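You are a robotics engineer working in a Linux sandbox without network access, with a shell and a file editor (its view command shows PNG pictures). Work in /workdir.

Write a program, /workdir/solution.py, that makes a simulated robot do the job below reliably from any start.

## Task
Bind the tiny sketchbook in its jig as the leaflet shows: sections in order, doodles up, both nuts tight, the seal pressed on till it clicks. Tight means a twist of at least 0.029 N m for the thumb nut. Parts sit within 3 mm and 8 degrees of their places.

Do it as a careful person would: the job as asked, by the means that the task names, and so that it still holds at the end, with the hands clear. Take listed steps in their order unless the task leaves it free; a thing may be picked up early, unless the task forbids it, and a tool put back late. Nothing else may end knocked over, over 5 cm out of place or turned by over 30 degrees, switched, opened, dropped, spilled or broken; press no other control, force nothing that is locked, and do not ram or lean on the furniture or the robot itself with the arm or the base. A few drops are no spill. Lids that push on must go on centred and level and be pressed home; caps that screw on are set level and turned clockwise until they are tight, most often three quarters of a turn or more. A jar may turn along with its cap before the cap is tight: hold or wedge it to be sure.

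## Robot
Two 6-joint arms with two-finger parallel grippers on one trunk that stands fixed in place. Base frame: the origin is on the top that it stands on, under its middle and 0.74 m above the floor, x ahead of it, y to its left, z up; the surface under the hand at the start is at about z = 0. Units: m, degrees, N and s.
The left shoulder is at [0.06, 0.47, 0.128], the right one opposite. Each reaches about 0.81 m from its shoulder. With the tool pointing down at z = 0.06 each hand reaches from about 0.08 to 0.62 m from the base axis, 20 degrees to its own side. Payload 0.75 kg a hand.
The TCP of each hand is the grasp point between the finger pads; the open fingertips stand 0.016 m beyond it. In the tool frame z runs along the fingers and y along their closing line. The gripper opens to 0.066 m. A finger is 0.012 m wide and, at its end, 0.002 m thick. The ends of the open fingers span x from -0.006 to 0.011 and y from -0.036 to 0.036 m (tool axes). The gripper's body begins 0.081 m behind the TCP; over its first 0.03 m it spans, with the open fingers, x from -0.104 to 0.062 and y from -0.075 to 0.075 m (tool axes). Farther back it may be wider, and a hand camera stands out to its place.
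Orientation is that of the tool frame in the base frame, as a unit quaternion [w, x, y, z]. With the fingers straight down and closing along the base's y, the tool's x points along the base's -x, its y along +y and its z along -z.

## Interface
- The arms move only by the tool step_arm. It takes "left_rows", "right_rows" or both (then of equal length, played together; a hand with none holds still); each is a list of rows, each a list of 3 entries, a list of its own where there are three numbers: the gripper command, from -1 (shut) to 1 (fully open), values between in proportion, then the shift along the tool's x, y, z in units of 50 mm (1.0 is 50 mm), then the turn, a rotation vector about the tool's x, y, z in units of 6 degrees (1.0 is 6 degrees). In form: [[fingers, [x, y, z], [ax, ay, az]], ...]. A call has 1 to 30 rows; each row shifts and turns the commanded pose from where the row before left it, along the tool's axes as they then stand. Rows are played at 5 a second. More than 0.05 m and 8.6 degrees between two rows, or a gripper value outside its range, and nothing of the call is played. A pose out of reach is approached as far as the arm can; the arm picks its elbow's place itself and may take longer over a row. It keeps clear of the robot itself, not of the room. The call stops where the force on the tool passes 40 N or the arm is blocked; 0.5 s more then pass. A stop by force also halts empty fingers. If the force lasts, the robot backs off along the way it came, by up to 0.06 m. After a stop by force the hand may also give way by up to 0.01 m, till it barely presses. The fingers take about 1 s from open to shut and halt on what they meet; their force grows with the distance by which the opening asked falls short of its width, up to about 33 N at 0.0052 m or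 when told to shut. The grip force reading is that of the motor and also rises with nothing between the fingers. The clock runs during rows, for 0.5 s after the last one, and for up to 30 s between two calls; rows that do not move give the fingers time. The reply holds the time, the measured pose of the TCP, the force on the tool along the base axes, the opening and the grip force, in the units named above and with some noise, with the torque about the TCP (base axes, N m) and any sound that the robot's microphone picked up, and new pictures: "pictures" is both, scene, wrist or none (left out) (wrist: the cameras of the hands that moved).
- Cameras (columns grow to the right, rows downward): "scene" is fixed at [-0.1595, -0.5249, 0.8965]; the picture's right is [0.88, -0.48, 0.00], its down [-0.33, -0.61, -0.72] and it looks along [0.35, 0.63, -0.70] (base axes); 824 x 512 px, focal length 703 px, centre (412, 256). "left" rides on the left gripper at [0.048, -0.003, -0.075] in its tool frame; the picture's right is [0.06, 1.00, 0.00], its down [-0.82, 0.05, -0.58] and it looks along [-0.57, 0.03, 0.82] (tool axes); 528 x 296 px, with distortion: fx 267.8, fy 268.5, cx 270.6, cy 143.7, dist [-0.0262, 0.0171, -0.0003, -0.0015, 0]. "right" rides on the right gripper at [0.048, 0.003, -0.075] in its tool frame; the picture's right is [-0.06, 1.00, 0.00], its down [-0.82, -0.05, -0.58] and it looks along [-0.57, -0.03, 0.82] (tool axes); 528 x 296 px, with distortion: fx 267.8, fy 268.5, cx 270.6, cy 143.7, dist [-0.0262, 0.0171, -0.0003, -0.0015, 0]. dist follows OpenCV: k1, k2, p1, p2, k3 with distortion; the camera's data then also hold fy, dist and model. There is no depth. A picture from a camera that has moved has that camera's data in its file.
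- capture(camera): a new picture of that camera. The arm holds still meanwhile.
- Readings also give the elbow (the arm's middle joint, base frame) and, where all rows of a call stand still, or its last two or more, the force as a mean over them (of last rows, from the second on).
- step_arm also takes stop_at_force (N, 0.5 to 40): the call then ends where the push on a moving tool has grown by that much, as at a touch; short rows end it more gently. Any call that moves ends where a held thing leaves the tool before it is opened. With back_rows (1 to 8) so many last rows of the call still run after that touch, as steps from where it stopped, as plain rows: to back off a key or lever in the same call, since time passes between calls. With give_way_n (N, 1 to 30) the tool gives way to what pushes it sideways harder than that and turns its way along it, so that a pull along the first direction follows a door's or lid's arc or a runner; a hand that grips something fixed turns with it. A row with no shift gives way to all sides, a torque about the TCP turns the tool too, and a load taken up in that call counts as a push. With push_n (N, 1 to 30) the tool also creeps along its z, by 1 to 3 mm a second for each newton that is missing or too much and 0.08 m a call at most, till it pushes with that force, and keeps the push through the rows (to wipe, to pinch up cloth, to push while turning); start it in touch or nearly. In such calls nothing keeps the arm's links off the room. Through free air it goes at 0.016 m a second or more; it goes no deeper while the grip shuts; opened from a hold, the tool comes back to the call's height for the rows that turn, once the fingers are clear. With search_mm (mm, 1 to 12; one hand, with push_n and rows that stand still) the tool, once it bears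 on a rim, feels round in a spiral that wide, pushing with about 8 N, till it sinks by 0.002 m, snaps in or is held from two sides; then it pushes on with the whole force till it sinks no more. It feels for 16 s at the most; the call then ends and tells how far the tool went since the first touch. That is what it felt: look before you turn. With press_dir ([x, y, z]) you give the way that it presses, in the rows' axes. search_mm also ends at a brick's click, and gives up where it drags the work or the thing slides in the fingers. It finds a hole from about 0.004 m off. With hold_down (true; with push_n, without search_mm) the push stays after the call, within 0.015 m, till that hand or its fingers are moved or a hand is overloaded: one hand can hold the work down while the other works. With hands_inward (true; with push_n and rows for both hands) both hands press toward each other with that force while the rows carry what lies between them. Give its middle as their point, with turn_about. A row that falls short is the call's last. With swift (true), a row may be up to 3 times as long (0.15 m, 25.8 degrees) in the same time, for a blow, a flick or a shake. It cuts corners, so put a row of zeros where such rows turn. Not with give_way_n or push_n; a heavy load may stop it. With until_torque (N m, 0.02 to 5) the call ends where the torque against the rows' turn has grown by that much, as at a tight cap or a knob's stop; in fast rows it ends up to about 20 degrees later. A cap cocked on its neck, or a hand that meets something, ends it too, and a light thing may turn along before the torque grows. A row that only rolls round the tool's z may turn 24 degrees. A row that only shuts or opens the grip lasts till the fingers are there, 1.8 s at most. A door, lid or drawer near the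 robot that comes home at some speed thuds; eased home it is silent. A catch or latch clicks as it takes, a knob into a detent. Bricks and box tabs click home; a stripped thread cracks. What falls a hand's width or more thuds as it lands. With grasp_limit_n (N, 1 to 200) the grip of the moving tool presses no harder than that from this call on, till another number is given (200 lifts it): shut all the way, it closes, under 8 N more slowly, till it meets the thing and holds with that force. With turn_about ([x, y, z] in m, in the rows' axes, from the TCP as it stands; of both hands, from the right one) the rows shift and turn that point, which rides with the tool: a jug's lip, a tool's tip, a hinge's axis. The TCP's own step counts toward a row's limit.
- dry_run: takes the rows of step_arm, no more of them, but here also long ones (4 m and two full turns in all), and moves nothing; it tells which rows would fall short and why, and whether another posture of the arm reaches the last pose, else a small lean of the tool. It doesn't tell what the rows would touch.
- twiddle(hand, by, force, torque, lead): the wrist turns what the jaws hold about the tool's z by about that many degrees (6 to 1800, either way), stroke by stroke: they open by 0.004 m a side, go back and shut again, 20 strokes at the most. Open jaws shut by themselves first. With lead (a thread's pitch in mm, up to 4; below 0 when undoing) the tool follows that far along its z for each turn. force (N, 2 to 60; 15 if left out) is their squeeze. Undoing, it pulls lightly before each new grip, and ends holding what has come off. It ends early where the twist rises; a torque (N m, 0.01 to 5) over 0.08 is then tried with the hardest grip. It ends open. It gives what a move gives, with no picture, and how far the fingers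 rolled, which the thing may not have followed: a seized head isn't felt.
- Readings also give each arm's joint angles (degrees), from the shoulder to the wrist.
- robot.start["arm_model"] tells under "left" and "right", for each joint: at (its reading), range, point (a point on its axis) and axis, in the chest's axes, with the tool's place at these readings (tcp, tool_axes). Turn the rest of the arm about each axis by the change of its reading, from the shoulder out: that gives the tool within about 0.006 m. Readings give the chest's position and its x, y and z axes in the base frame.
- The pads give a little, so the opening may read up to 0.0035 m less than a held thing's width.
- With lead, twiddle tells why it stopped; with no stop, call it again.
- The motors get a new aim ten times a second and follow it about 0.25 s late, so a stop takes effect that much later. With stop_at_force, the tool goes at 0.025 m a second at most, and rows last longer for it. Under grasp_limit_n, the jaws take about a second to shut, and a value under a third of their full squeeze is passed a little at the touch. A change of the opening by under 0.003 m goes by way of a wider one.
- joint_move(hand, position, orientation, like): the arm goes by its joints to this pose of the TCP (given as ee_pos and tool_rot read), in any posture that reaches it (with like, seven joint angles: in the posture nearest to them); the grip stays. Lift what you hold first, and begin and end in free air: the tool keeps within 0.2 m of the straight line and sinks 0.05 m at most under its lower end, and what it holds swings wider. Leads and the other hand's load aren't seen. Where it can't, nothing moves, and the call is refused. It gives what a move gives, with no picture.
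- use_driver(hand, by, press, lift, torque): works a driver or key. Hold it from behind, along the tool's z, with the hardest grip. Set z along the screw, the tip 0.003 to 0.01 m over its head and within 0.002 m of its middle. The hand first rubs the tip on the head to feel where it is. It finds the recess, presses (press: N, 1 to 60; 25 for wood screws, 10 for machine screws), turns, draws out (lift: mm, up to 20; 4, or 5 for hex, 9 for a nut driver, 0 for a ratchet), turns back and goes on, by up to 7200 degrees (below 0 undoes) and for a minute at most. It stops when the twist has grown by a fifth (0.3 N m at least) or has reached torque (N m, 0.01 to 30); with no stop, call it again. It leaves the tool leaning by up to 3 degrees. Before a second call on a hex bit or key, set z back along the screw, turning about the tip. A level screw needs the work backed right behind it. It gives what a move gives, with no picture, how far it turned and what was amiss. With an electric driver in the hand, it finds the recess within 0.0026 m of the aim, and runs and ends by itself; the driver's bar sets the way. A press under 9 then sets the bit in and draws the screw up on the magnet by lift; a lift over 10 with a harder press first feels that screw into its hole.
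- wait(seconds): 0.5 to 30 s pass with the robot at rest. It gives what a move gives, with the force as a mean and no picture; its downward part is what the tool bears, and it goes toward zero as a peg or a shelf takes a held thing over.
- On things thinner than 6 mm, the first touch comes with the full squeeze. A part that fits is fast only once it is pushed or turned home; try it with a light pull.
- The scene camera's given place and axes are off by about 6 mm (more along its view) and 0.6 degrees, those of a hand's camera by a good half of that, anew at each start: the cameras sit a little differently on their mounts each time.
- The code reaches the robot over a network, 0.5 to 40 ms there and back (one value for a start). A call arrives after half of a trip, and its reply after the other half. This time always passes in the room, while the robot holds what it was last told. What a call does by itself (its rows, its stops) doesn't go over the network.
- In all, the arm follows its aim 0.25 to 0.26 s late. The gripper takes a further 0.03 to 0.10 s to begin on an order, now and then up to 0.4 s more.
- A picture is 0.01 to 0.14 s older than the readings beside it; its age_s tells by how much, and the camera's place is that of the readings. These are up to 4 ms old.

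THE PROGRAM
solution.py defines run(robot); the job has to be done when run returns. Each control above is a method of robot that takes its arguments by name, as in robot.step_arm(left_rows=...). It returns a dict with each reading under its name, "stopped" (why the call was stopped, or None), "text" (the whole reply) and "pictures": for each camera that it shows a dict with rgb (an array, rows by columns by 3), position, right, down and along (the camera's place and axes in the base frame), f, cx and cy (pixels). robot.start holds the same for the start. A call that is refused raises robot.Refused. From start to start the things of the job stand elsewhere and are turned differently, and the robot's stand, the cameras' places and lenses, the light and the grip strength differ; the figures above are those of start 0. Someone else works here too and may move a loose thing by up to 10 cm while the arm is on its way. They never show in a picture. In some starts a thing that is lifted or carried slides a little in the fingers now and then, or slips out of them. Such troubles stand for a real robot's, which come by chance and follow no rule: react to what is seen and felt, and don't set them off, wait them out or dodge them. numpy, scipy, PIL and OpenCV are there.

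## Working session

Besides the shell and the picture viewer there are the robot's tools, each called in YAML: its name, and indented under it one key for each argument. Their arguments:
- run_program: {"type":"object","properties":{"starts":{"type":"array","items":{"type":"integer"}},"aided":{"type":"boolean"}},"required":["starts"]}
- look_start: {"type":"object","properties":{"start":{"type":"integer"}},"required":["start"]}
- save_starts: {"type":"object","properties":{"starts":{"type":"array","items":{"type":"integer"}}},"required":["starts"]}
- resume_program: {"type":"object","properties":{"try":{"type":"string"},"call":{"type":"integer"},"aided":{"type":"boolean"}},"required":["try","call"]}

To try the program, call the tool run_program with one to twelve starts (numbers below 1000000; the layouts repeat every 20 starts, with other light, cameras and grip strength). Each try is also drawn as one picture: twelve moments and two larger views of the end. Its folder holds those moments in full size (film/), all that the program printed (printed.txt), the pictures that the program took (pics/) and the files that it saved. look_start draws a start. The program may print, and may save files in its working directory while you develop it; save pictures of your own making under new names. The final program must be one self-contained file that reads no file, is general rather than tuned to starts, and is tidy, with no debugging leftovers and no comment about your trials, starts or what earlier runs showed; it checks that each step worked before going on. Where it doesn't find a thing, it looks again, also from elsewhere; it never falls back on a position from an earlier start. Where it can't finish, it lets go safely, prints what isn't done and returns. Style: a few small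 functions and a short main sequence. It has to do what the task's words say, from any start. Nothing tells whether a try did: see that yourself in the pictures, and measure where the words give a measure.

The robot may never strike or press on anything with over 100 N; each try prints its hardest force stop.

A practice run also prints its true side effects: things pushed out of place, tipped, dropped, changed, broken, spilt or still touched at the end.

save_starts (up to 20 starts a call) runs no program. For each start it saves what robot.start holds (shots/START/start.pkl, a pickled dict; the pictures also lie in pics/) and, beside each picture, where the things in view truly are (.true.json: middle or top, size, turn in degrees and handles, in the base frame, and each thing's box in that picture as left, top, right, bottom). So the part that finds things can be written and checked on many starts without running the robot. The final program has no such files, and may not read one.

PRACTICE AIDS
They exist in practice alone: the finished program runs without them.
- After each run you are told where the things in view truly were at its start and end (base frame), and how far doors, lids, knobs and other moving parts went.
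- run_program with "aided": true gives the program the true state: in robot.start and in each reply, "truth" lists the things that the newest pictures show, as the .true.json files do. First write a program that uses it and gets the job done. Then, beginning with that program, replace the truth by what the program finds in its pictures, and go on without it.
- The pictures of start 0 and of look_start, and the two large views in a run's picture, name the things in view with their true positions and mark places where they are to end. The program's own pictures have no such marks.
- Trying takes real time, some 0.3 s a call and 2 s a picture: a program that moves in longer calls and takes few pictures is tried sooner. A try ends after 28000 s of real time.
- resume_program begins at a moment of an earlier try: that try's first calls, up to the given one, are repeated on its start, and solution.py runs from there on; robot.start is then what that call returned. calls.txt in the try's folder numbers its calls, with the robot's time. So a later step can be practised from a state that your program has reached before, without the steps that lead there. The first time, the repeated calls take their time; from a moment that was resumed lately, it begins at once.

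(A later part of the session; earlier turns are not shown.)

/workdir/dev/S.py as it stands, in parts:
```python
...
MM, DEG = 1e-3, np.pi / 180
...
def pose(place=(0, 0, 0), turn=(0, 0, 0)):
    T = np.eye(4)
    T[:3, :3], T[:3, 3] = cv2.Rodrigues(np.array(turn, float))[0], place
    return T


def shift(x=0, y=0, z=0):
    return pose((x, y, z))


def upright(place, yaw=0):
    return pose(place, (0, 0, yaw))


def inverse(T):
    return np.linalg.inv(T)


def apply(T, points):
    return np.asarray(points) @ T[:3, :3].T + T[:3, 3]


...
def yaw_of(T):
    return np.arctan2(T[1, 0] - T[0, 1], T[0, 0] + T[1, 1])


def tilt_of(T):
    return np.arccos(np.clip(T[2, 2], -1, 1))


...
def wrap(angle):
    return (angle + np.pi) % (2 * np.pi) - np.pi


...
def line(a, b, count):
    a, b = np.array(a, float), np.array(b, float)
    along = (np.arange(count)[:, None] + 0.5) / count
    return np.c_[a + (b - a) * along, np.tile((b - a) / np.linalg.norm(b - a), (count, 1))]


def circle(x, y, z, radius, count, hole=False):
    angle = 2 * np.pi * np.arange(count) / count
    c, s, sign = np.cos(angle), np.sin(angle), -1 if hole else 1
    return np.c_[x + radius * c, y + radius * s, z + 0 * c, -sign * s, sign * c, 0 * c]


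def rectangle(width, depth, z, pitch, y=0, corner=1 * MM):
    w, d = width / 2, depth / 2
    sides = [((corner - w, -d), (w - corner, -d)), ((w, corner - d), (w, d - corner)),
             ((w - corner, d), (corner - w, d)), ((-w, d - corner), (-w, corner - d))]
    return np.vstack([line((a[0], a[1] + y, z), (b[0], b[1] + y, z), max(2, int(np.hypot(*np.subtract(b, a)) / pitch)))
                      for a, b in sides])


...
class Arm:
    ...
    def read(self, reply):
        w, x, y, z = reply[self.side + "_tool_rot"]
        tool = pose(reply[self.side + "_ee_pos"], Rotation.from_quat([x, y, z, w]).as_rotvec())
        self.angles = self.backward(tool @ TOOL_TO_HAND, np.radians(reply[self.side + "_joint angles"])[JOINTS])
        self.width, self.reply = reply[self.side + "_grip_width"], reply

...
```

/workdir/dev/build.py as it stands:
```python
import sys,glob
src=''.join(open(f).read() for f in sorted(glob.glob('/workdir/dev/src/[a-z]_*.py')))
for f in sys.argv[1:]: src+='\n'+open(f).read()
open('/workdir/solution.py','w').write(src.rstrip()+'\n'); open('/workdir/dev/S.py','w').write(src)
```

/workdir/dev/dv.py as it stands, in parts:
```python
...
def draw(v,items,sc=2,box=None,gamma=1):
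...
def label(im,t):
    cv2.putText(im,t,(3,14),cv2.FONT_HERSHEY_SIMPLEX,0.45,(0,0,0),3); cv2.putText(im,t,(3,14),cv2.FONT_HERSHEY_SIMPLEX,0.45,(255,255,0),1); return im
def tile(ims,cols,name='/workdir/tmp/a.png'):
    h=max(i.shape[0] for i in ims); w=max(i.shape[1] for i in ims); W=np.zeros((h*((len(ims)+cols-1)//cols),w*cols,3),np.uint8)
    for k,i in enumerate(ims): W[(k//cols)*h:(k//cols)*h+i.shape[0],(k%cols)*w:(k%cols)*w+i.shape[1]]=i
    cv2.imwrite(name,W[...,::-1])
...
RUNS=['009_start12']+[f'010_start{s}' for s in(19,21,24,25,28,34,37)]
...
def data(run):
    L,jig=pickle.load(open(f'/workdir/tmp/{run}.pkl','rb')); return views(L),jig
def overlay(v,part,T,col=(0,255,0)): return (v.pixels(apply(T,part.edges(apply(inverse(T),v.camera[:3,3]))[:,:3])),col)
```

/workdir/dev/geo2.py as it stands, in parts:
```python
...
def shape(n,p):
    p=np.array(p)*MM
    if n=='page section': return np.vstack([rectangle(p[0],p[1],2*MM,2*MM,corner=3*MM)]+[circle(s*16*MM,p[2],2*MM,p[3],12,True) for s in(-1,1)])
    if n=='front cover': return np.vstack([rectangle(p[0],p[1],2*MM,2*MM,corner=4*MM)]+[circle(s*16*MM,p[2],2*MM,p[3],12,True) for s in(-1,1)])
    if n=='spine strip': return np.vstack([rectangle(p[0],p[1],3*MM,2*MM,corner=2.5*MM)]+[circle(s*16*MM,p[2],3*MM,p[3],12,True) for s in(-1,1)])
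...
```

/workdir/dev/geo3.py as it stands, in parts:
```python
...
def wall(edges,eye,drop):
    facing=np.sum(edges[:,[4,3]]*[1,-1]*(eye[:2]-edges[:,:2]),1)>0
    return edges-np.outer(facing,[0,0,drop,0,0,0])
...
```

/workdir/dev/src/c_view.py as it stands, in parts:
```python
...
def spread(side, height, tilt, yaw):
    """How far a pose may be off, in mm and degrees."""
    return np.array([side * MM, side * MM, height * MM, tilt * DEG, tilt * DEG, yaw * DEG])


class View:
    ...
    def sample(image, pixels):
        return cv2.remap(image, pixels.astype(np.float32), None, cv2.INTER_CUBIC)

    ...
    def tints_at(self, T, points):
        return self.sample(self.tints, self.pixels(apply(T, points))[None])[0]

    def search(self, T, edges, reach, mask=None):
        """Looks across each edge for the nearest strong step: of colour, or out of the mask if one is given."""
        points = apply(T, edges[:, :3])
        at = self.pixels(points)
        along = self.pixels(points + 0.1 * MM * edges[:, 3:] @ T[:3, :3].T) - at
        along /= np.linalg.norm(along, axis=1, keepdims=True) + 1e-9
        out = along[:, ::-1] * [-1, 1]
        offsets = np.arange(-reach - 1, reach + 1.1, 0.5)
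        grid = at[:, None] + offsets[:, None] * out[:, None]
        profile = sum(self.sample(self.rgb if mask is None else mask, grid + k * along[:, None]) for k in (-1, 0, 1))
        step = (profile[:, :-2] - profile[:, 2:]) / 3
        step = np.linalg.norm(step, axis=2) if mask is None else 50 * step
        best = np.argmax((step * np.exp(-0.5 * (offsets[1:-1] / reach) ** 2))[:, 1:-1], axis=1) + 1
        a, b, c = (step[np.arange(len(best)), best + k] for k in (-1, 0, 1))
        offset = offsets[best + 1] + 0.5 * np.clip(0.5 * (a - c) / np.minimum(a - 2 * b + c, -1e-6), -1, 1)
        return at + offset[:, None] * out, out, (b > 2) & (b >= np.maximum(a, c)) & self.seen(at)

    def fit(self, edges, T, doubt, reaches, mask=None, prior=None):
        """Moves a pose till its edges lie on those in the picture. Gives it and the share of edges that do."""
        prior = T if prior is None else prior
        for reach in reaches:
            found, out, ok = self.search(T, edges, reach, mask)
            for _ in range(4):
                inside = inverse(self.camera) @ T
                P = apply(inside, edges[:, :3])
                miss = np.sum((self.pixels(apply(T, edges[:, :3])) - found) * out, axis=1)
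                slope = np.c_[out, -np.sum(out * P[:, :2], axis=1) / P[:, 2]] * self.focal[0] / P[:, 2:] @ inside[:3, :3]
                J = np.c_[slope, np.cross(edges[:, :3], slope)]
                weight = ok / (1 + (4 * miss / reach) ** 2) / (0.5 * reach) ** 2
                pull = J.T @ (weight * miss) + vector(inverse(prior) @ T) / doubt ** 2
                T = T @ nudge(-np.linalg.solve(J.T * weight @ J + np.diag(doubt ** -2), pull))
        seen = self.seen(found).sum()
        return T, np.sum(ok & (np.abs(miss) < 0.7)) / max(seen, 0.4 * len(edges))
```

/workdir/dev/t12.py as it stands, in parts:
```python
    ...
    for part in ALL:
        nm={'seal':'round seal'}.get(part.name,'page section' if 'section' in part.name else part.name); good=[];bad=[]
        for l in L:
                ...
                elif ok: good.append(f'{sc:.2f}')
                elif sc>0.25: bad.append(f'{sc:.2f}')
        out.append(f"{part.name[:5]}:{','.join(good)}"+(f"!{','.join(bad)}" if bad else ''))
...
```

View /workdir/tmp/a.png

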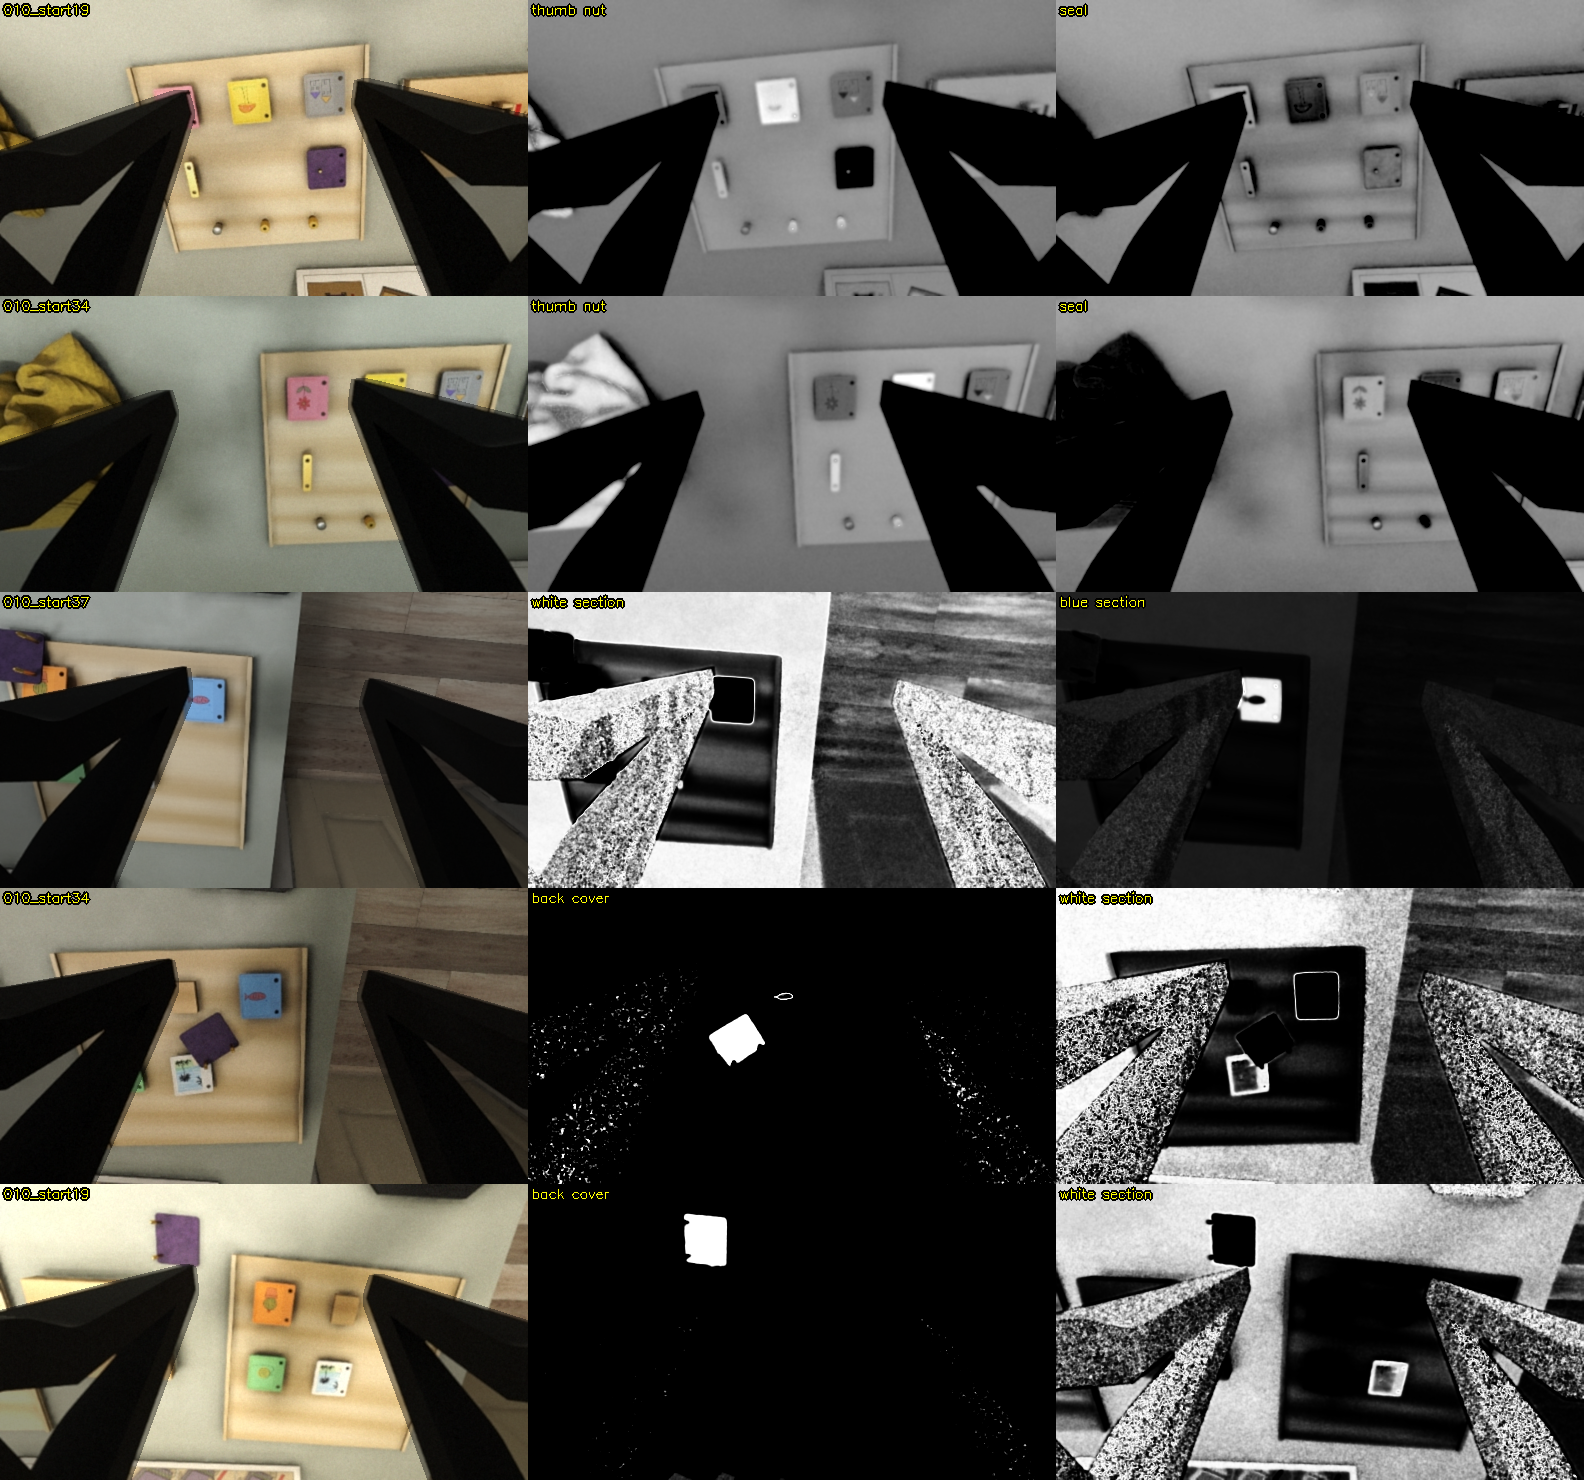

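```bash
cd /workdir/dev; python - <<'E'
s=open('src/c_view.py').read()
s=s.replace('''        return at + offset[:, None] * out, out, (b > 2) & (b >= np.maximum(a, c)) & self.seen(at)''',
'''        least = 2 if mask is not None else 2 + 0.012 * np.linalg.norm(profile.mean(1), axis=1) / 3
        return at + offset[:, None] * out, out, (b > least) & (b >= np.maximum(a, c)) & self.seen(at)''')
s=s.replace('''        seen = self.seen(found).sum()
        return T, np.sum(ok & (np.abs(miss) < 0.7)) / max(seen, 0.4 * len(edges))''','''        hits, seen = (np.array([part.mean() for part in np.array_split(flags, 8)])
                      for flags in (ok & (np.abs(miss) < 0.8), self.seen(found)))
        return T, np.exp(np.mean(np.log((hits + 0.05 + 0.1 * (1 - seen)) / (seen + 0.05 + 0.3 * (1 - seen)))))''')
s=s.replace("Gives it and the share of edges that do.","Gives it and a score from 0 to 1.")
open('src/c_view.py','w').write(s)
E
cat > src/f_parts.py <<'E'
# ---------------------------------------------------------------- the parts and how they are found

POST_X, POST_Y, POST_TOP = 16 * MM, 17 * MM, 26 * MM
STUD_Y, STUD_TOP = -8 * MM, 6 * MM


def chroma(rgb):
    """Red over green, blue over green, and brightness, all as logarithms."""
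    r, g, b = np.moveaxis(np.log(np.maximum(rgb, 0) + 3), -1, 0)
    return np.stack([r - g, b - g, (r + g + b) / 3], -1)


def patch(xs, ys, z):
    return np.array([[x * MM, y * MM, z] for x in xs for y in ys])


class Part:
    """Something to be bound in. Colours are chroma over that of the table."""
    turns, doubt = [0], spread(10, 1, 0.1, 0.01)

    def __init__(self, name, size, holes=(), hole_y=0):
        self.name, self.hole_y = name, hole_y * MM
        self.width, self.depth, self.height = np.array(size) * MM
        self.holes = [x * MM for x in holes]

    def outline(self, eye):
        return rectangle(self.width, self.depth, self.height, 3 * MM, corner=3 * MM)

    def marks(self, eye):
        return np.vstack([circle(x, self.hole_y, self.height, 2.35 * MM, 16, hole=True) for x in self.holes])

    def edges(self, eye):
        return np.vstack([self.outline(eye), self.marks(eye)])

    def tone(self, tints):
        return tints[..., 2]

    def stencil(self, x, y):
        """Where the tone is high, and where it is low."""
        reach = np.min([np.hypot(x - hole, y) for hole in self.holes], 0)
        return (reach > 2.8 * MM) & (reach < 4.6 * MM), reach < 1.8 * MM

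    def could_be(self, view, T):
        ring = np.vstack([circle(x, 0, self.height, 3.7 * MM, 8)[:, :3] for x in self.holes])
        return np.mean(view.tints_at(T, ring)[:, 1] < -0.25) > 0.45

    def looks_right(self, view, T):
        return self.could_be(view, T)


class Strip(Part):
    turns, doubt = np.arange(0, 180, 6) * DEG, spread(10, 3, 1, 15)


class Nut(Part):
    def outline(self, eye):
        return circle(0, 0, self.height, 5.9 * MM, 24)

    def marks(self, eye):
        return circle(0, 0, self.height, 2.1 * MM, 16, hole=True)


class Seal(Part):
    def edges(self, eye):
        rim = circle(0, 0, 5.5 * MM, 5.9 * MM, 48)
        return rim[rim[:, :2] @ eye[:2] < 0.6 * 5.9 * MM * np.linalg.norm(eye[:2])]

    def tone(self, tints):
        return tints[..., 2] + tints[..., 1]

    def stencil(self, x, y):
        return np.hypot(x, y) < 3.5 * MM, np.abs(np.hypot(x, y) - 6 * MM) < 1.2 * MM

    def could_be(self, view, T):
        dome, rim = (view.tints_at(T, circle(0, 0, z * MM, r * MM, 12)[:, :3]) for r, z in ((2, 7.5), (5.3, 6)))
        return np.hypot(*(dome.mean(0)[:2] - (0, 0.08))) < 0.15 and np.mean(rim[:, 2] < dome[:, 2].mean()) > 0.8


class Page(Part):
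    turns, doubt = np.arange(0, 180, 12) * DEG, spread(10, 8, 5, 15)

    def __init__(self, name, colour, painted=None):
        super().__init__(name, (45, 41.2, 2), (-16, 16), 16)
        self.colour, self.painted = np.array(colour), painted

    def tone(self, tints):
        return np.exp(-0.5 * np.sum((tints[..., :2] - self.colour) ** 2, -1) / (0.05 + 0.25 * np.hypot(*self.colour)) ** 2)

    def stencil(self, x, y):
        out = np.maximum(np.abs(x) - self.width / 2, np.abs(y) - self.depth / 2)
        return (out < -0.5 * MM) & (out > -4 * MM), (out > MM) & (out < 4 * MM)

    def could_be(self, view, T):
        margin = rectangle(self.width - 4 * MM, self.depth - 4 * MM, self.height, 4 * MM)[:, :3]
        return self.tone(view.tints_at(T, margin)).mean() > 0.35

    def looks_right(self, view, T):
        """White and grey have one hue; the white section is painted blue."""
        margin = np.median(view.tints_at(T, patch(range(-10, 11, 2), (15, 17), self.height)), 0)
        face = view.tints_at(T, patch(range(-14, 15, 2), range(-16, 9, 2), self.height)).mean(0)
        return self.tone(margin) > 0.35 and self.painted in (None, face[0] < margin[0] - 0.04)


class FrontCover(Page):
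    def __init__(self, name):
        Part.__init__(self, name, (49.8, 43.8, 2), (-16, 16), 17)

    def walled(self, edges, eye):
        """The cover is dark all over: where a wall faces the eye, what shows is the foot of that wall."""
        facing = np.sum(edges[:, [4, 3]] * [1, -1] * (eye[:2] - edges[:, :2]), 1) > 0
        return edges - np.outer(facing, [0, 0, self.height, 0, 0, 0])

    def outline(self, eye):
        return self.walled(super().outline(eye), eye)

    def marks(self, eye):
        return self.walled(super().marks(eye), eye)

    def tone(self, tints):
        red, blue = tints[..., 0], tints[..., 1]
        return np.clip(np.min([4 * (red + blue) - 1, 6 * (blue - red), 12 * red], 0), 0, 1)

    def looks_right(self, view, T):
        return self.tone(view.tints_at(T, patch((-9, 0, 9), (-8,), STUD_TOP - MM))) @ [1, -2, 1] > 1


class BackCover(FrontCover):
    doubt = spread(10, 8, 12, 15)

    def marks(self, eye):
        """The flanks and tips of the posts."""
        corners = [(2 * MM, 0, 17 * MM), (2 * MM, 0, 23 * MM), (1 * MM, 0, POST_TOP)]
        flank = np.vstack([line(*corners[:2], 4), line(*corners[1:], 2)])
        post = np.vstack([flank, flank * [-1, 1, 1, 1, -1, -1], circle(0, 0, POST_TOP, 1 * MM, 12)[2:5]])
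        frames = [upright((x, POST_Y, 0), np.arctan2(eye[1] - POST_Y, eye[0] - x) + np.pi / 2) for x in self.holes]
        return np.vstack([np.c_[apply(T, post[:, :3]), post[:, 3:] @ T[:3, :3].T] for T in frames])

    def looks_right(self, view, T):
        return np.all(view.tints_at(T, patch((-16, 16), (17,), 21 * MM))[:, 1] < -0.1)


PAGES = [Page("white section", (-0.02, 0.12), painted=True), Page("pink section", (0.48, 0.26)),
         Page("blue section", (-0.40, 0.47)), Page("yellow section", (0.11, -0.89)),
         Page("green section", (-0.45, -0.28)), Page("orange section", (0.50, -0.53)),
         Page("grey section", (-0.02, 0.13), painted=False)]
BACK, FRONT = BackCover("back cover"), FrontCover("front cover")
STRIP, NUT, SEAL = Strip("spine strip", (45.8, 9.4, 3), (-16, 16)), Nut("thumb nut", (12, 12, 9), [0]), Seal("seal", (12, 12, 8))


def guesses(view, part, middle, radius):
    """Level poses, within a radius of a point, at which the picture is most like the part."""
    x, y = np.meshgrid(*[np.arange(-radius - 35 * MM, radius + 35 * MM, MM)] * 2)
    pixels = view.pixels(middle + np.dstack([x, y, np.full_like(x, part.height)]))
    seen = (view.sample(view.free, pixels) > 0.9).astype(np.float32)
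    plan = view.sample(part.tone(view.tints).astype(np.float32), pixels) * seen
    a, b = np.meshgrid(*[np.arange(-38, 39) * MM] * 2)
    scores = []
    for yaw in part.turns:
        high, low = (region / region.sum() for region in part.stencil(*apply(upright((0, 0, 0), -yaw), np.dstack([a, b, 0 * a])).transpose(2, 0, 1)[:2]))
        scores.append(cv2.filter2D(plan, -1, high - low) * (cv2.filter2D(seen, -1, high + low) > (1.5 if isinstance(part, Page) else 1.95)))
    best, turn = np.max(scores, 0) * (np.hypot(x, y) < radius), np.argmax(scores, 0)
    peaks = np.flatnonzero((best == cv2.dilate(best, np.ones((9, 9)))) & (best > 0.1))
    poses = [upright(middle + [x.flat[i], y.flat[i], 0], part.turns[turn.flat[i]])
             for i in peaks[np.argsort(-best.flat[peaks])][:60]]
    return [T for T in poses if part.could_be(view, T)]


def refine(view, part, T, doubt):
    """Fits a part to the picture: a plate first to where its colour ends. Gives its pose and a score."""
    eye = lambda: apply(inverse(T), view.camera[:3, 3])
    prior, scale = T, view.focal[0] * MM / np.linalg.norm(eye())
    if isinstance(part, Page):
        T, _ = view.fit(part.outline(eye()), T, doubt, np.array([4, 2]) * scale + 1, part.tone(view.tints).astype(np.float32))
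    T, _ = view.fit(part.edges(eye()), T, doubt, [scale + 1], prior=prior)
    return view.fit(part.edges(eye()), T, doubt, (2, 1.5), prior=prior)


def spot(view, part, middle, radius):
    """All good fits of a part within a radius of a point, the best first."""
    found, turns = [], range(4 if isinstance(part, Page) else 1)
    for T in guesses(view, part, middle, radius)[:3 if isinstance(part, Page) else 12]:
        T, score = max((refine(view, part, T @ upright((0, 0, 0), k * np.pi / 2), part.doubt) for k in turns), key=lambda fit: fit[1])
        if part.looks_right(view, T):
            found.append((T, score))
    return sorted(found, key=lambda fit: -fit[1])
E
python build.py; sed -i 's/elif sc>0.25/elif sc>0.4/' t12.py; python t12.py
```

```text
009_start12 35 white:.89 pink :.65!Y.45 blue :.83 yello:.52,.72 green:.76,.87 orang:.89 grey :.72,.85!.54,.49,.47 back :.65 front:.65 spine:!.59,.47,.44,.44 thumb:.83,.50,.58,.52!.49,.56,.47,.56 seal:.41!.69,.64,.53,.50,.49,.46
010_start19 36 white:.77,.70 pink :.82 blue :.77 yello:.89!Y.33,.52,.46,.46 green:.80 orang:.84!.47 grey :.83!.43 back :.65!.54 front:.80 spine:.86!.49,.43,.41,.73,.45,.64,.49,.48,.41 thumb:.88,.69,.89!.68,.56,.43,.40,.50,.48,.44,.49,.46,.44 seal:.76,.72
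010_start21 60 white:.94,.88 pink :.81 blue :.96 yello:.80,.89!.41,.55,.48 green:.84 orang:.92 grey :.80!.42,Y.48 back :.89,.78 front:.85 spine:.93!.54,.69,.52,.47,.47,.46,.42,.57,.56,.51,.49,.48,.44,.42 thumb:.90,.88,.41,.87,.80!.44,.42,.58,.55,.52,.49,.44,.41 seal:.79,.56!.43,.47
010_start24 59 white:.78,.76 pink :.95 blue : yello:.96!.53,.49 green:.81 orang:.79!Y.40 grey :.91!.47,.49,Y.50 back :.67 front:.85 spine:.95!.41,.40,.57,.57,.56,.48,.43,.40,.52,.57,.42,Y.16 thumb:.92,.88,.89,.69!.57,.46,.44,.62,.58,.41,.52,.60,.45,.42 seal:.76,.60!.46,.43,.41,.46,.51
010_start25 48 white:.91 pink :.84 blue :.89 yello:.88!.53,.50 green:.84 orang:.76!.42 grey :.77,.91!.49,.43,Y.38 back : front:.92 spine:.88!.61,.41,.40,.56,Y.45,.44,.47,.41 thumb:.92,.88!.44,.42,.52,.48,.61,.61,.54,.50,.44,.55,.50,.48,.47,.44,.40 seal:.80!.47
010_start28 67 white:.79,.90 pink :.83 blue :.57 yello:.84!.50,.47 green:.85 orang:.83 grey :.88!Y.55,.50 back :!.51 front:.77 spine:.84!.52,.50,.45,.54,.42,.59,.51,.47,.53,.45,.40 thumb:.83,.69,.79!.51,.51,.54,.47,.60,.57,.55 seal:.49!.50,.45,.40,.41
010_start34 47 white:!Y.65,Y.54 pink :.77 blue :.89 yello:.83 green:.89!.47 orang:.90!.40 grey :.79!.46 back :.67 front:.69 spine:.76,.78!.40,.61,.59,.49,.50,.41,Y.28 thumb:.80,.49,.83!.51,.42,.52,.52,.47,.50,.50,.42,.59,.50,.47 seal:.51!.44,.55,.43
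010_start37 45 white:.91 pink :.94,.19 blue :.79 yello:.84 green:.70,.84 orang:.70!Y.34 grey :.85,.66 back : front:.79 spine:.86!.49,.45,.42,.41 thumb:.77,.38,.77,.62!.50,.62,.54 seal:.66!.42,.49
```

```bash
cd /workdir/dev; cat > t14.py <<'E'
from dv import *
import sys
ims=[]
def truthT(t): return upright((*t['centre'][:2],0.013),np.radians(t['yaw']+90))
for run,part,nm in (('009_start12',STRIP,'spine strip'),('009_start12',SEAL,'round seal'),('010_start28',SEAL,'round seal'),('010_start25',BACK,'back cover'),('010_start28',BACK,'back cover'),('010_start37',BACK,'back cover')):
    L,jig=data(run); t=[t for t in L[0]['things'] if t['name']==nm][0]; c=truthT(t)[:3,3]; row=[]
    for l in L:
        if not(l['tag']=='survey' or l['tag'] in('hover','close') and l['t']['name']==nm): continue
        v=l['v']; p=v.pixels(c[None])
        if not v.seen(p)[0]: continue
        G=guesses(v,part,c,0.03); F=spot(v,part,c,0.03); r=int(0.045*268/np.linalg.norm(v.camera[:3,3]-c))
        it=[overlay(v,part,F[0][0])] if F else [overlay(v,part,G[0],(255,0,0))] if G else []
        row.append(label(cv2.resize(draw(v,it,5,(*p[0],r)),(300,300),interpolation=cv2.INTER_AREA),f"{run[-2:]} {l['tag']} {len(G)} {[round(float(f[1]),2) for f in F[:2]]}"))
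    ims+=(row+[np.zeros((2,2,3),np.uint8)]*3)[:3]
tile(ims,6)
E
python t14.py
```

```text
(no output)
```

View /workdir/tmp/a.png

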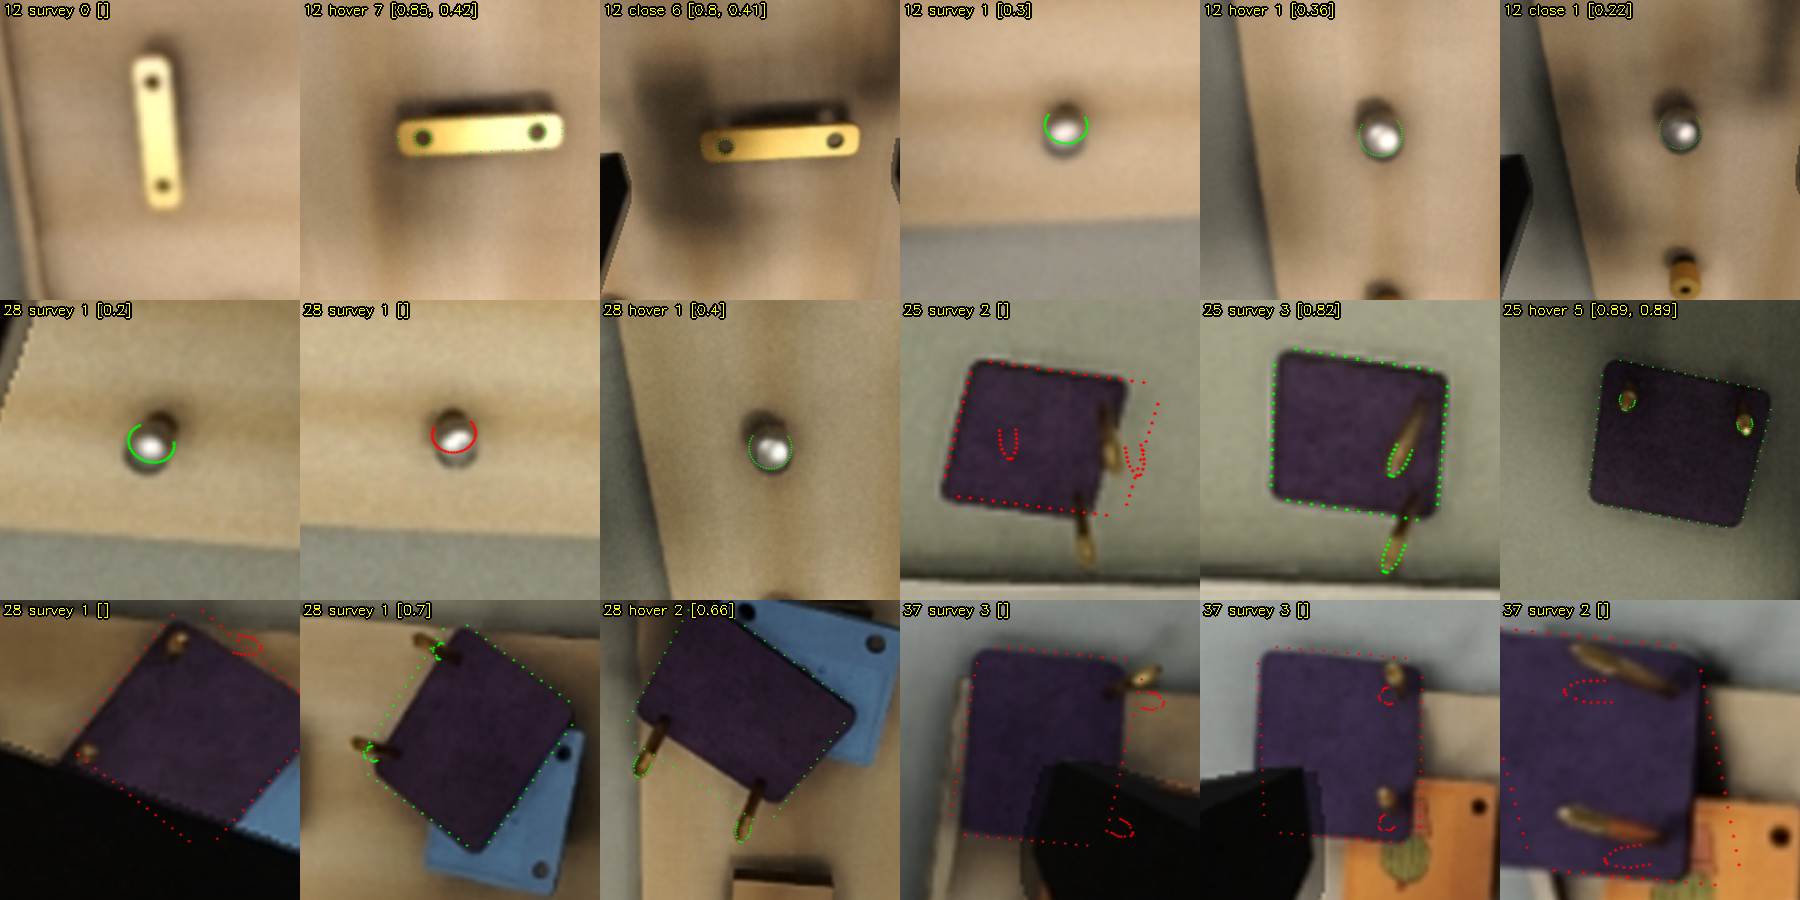

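```bash
cd /workdir/dev; python - <<'E'
s=open('src/f_parts.py').read()
s=s.replace('''    turns, doubt = [0], spread(10, 1, 0.1, 0.01)
''','''    turns, doubt, variants = [0], spread(10, 1, 0.1, 0.01), [np.eye(4)]
''')
s=s.replace("[:, 1] < -0.25) > 0.45","@ [0, 1, -0.5] < -0.15) > 0.45").replace("ring)@","ring) @")
s=s.replace('''class Seal(Part):
''','''class Seal(Part):
    variants = [shift(x * MM, y * MM) for x in (-2, 0, 2) for y in (-2, 0, 2)]

''')
s=s.replace("rim = circle(0, 0, 5.5 * MM, 5.9 * MM, 48)","rim = circle(0, 0, 7 * MM, 5.9 * MM, 48)")
s=s.replace('''    turns, doubt = np.arange(0, 180, 12) * DEG, spread(10, 8, 5, 15)
''','''    turns, doubt = np.arange(0, 180, 12) * DEG, spread(10, 8, 6, 15)
    variants = [upright((0, 0, 0), k * np.pi / 2) @ pose(turn=(x * DEG, y * DEG, 0))
                for x, y in ((0, 0), (20, 0), (-20, 0), (0, 20), (0, -20), (18, 18), (18, -18), (-18, 18), (-18, -18))
                for k in range(4)]
''')
s=s.replace('''    doubt = spread(10, 8, 12, 15)

''','')
i=s.index('def spot(')
s=s[:i]+'''def best_fit(view, part, starts, doubt):
    """The best of the fits from these starting poses; later ones are tried only while there is no very good one."""
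    best = None, 0
    for count, start in enumerate(starts):
        if count % 4 == 0 and best[1] > 0.85:
            break
        T, score = refine(view, part, start, doubt)
        best = max(best, (T, score * (1 if part.looks_right(view, T) else 0.5)), key=lambda fit: fit[1])
    return best


def spot(view, part, middle, radius):
    """The fits of a part within a radius of a point, the best first."""
    starts = guesses(view, part, middle, radius)[:2 if isinstance(part, Page) else 8]
    return sorted([best_fit(view, part, T @ np.array(part.variants), part.doubt) for T in starts], key=lambda fit: -fit[1])
'''
open('src/f_parts.py','w').write(s)
E
python build.py; python t14.py; cat > t15.py <<'E'
from dv import *
import time
def truthT(t): return upright((*t['centre'][:2],0.013),np.radians(t['yaw']+90))
for run in RUNS:
    L,jig=data(run); out=[]; t0=time.time()
    for l in L:
        if l['tag']!='hover': continue
        t=l['t']; v=l['v']; c=truthT(t)[:3,3]
        parts={'page section':PAGES,'back cover':[BACK,FRONT],'front cover':[FRONT,BACK],'spine strip':[STRIP,NUT],'thumb nut':[NUT,SEAL],'round seal':[SEAL,NUT]}[t['name']]
        if t['name'] in('thumb nut','round seal'): c[2]=0.012
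        R=sorted([(F[0][1],p.name,F[0][0]) for p in parts for F in [spot(v,p,c,0.02)] if F],key=lambda r:-r[0])
        if not R: out.append(t['name']+'?'); continue
        sc,n,T=R[0]; out.append(f"{n[:5]} {sc:.2f}/{R[1][0] if len(R)>1 else 0:.1f} z{T[2,3]/MM:.1f}"+(f" t{tilt_of(T)/DEG:.0f}/{t['tilt']}" if max(t['tilt'],tilt_of(T)/DEG)>2.5 else '')+(' YAW' if 'e s' not in t['name'][2:] and 'cover' in n+'x' and abs(wrap(yaw_of(T)-yaw_of(truthT(t))))>0.2 or 'sect' in n and abs(wrap(yaw_of(T)-yaw_of(truthT(t))))>0.2 else ''))
    print(run,round(time.time()-t0),' | '.join(out).replace(' 0.',' .').replace('/0.','/.'))
E
python t15.py
```

```text
009_start12 17 back  .82/.4 z3.1 | blue  .85/.0 z12.2 | green .91/.0 z14.5 | orang .88/.0 z13.4 | white .89/.7 z14.1 | pink  .78/.0 z14.3 | yello .73/.0 z14.5 | grey  .76/.4 z15.6 t4/0 | front .72/.4 z13.5 t6/0 | spine .85/.2 z13.9 | thumb .20/.0 z11.9 | thumb .29/.0 z11.9 | seal .40/.0 z12.0
010_start19 16 back  .76/.4 z-1.5 | white .75/.5 z16.3 | blue  .73/.0 z15.9 | green .71/.0 z15.7 | orang .64/.5 z15.3 | pink  .85/.0 z15.1 t4/0 | yello .89/.0 z15.9 | grey  .87/.4 z15.9 t3/0 | front .88/.6 z13.7 t3/0 | spine .91/.0 z15.5 | thumb .44/.0 z11.8 | seal .49/.0 z11.9
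010_start21 13 back  .85/.3 z-0.7 | white .91/.7 z14.5 t3/0 | blue  .86/.0 z15.1 | green .87/.0 z14.7 | orang .89/.0 z14.9 | pink  .96/.0 z15.1 | yello .95/.0 z15.1 | grey  .90/.4 z15.5 | front .78/.8 z14.3 t3/0 | spine .89/.3 z14.4 | thumb .63/.0 z11.6 | thumb .74/.0 z11.6 | seal .51/.0 z11.9
010_start24 20 back  .68/.4 z12.3 t19/20 | white .74/.5 z14.5 | blue  .65/.0 z15.0 t22/20 | green .70/.0 z14.8 | orang .78/.0 z14.6 | pink  .87/.0 z14.1 | yello .96/.0 z14.6 | grey  .93/.5 z14.6 | front .94/.6 z14.1 | spine .91/.4 z14.0 | thumb .79/.0 z11.7 | thumb .83/.0 z11.7 | seal .64/.0 z12.0
010_start25 19 back  .88/.4 z0.3 | white .94/.6 z15.2 | blue  .87/.0 z15.2 | green .96/.0 z14.8 | orang .95/.0 z15.0 | pink  .98/.0 z15.7 | yello .96/.0 z15.8 | grey  .93/.5 z16.2 | front .92/.7 z15.4 | spine .97/.3 z14.9 | thumb .67/.0 z11.7 | thumb .83/.0 z11.6 | seal .91/.0 z12.0
010_start28 17 back  .69/.3 z15.4 t22/28 | white .95/.6 z14.9 | blue  .49/.0 z10.7 t20/28 | green .95/.0 z14.8 | orang .91/.0 z15.1 | pink  .86/.0 z14.2 | yello .90/.0 z15.3 | grey  .90/.4 z15.5 | front .82/.6 z14.4 | spine .91/.3 z14.3 | thumb .85/.0 z11.6 | thumb .89/.0 z11.6 | seal .48/.0 z12.1
010_start34 15 back  .54/.3 z12.3 t17/14 | white .66/.6 z20.0 t22/14 | blue  .83/.0 z16.2 | green .76/.0 z15.7 | orang .85/.0 z15.8 | pink  .85/.0 z15.4 t4/0 | yello .92/.0 z15.4 | grey  .83/.4 z15.0 | front .76/.6 z14.2 t7/0 | spine .95/.2 z14.4 | thumb .43/.0 z11.7 | seal .40/.0 z12.0
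010_start37 17 back  .82/.3 z12.4 t20/20 | white .93/.6 z16.1 | blue  .94/.0 z15.9 | green .86/.0 z15.7 | orang .78/.0 z19.5 t18/20 | pink  .85/.0 z14.6 | yello .83/.0 z15.2 | grey  .88/.5 z15.1 | front .88/.3 z14.2 | spine .89/.3 z14.5 | thumb .47/.0 z11.8 | thumb .42/.0 z11.8 | seal .94/.0 z12.0
```

View /workdir/tmp/a.png

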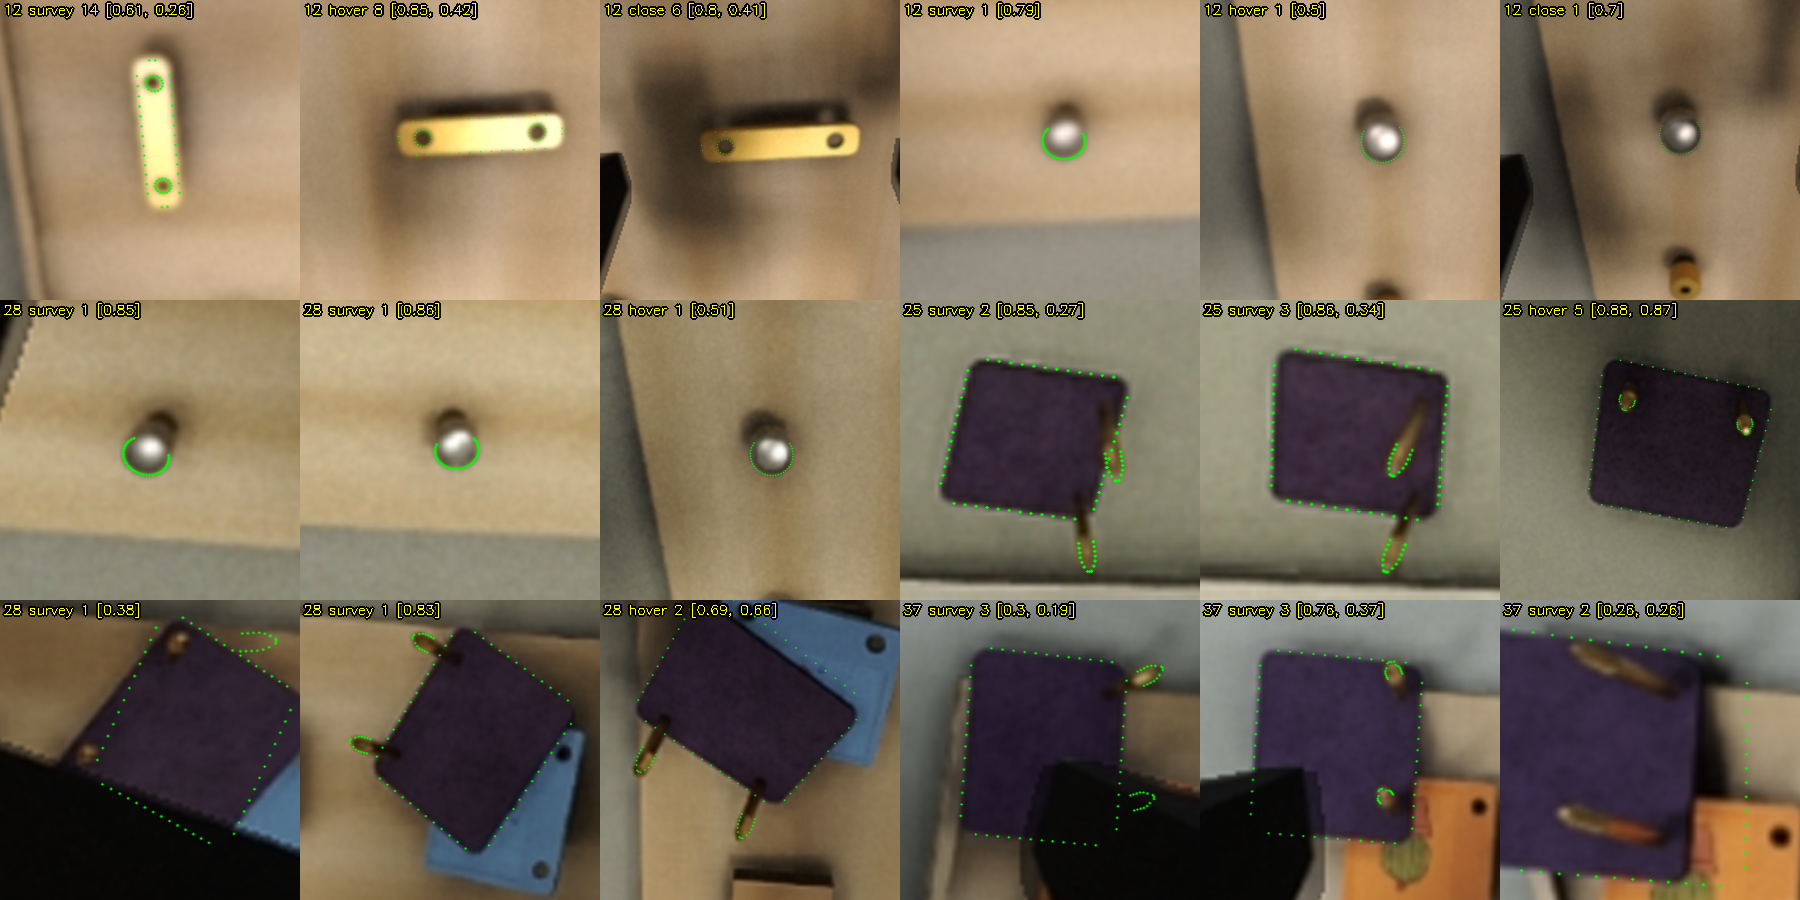

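```bash
cd /workdir/dev; cat > t16.py <<'E'
from dv import *
ims=[]
for nm,part in(('thumb nut',NUT),('round seal',SEAL)):
  for tag in('hover','close'):
    row=[]
    for run in RUNS:
        L,jig=data(run); H=[l for l in L if l['tag']==tag and l['t']['name']==nm]
        if not H: continue
        l=H[0]; v=l['v']; c=np.r_[l['t']['centre'][:2],0.012]; T,sc=spot(v,part,c,0.02)[0]
        g=np.stack(np.meshgrid(np.arange(-9,9,.08),np.arange(9,-9,-.08)),-1)*MM
        im=np.clip(v.sample(v.rgb,v.pixels(apply(T,np.dstack([g,np.full(g.shape[:2],part.height-(part is SEAL)*MM)])))),0,255).astype(np.uint8)
        for r in(2,6):
            for a in np.arange(0,6.28,.3): cv2.circle(im,(int(112.5+r/.08*np.cos(a)),int(112.5+r/.08*np.sin(a))),1,(0,0,255),-1)
        row.append(label(im,f'{tag} {sc:.2f}'))
    ims+=(row+[np.zeros((2,2,3),np.uint8)]*8)[:8]
tile(ims,8)
E
python t16.py
```

```text
(no output)
```

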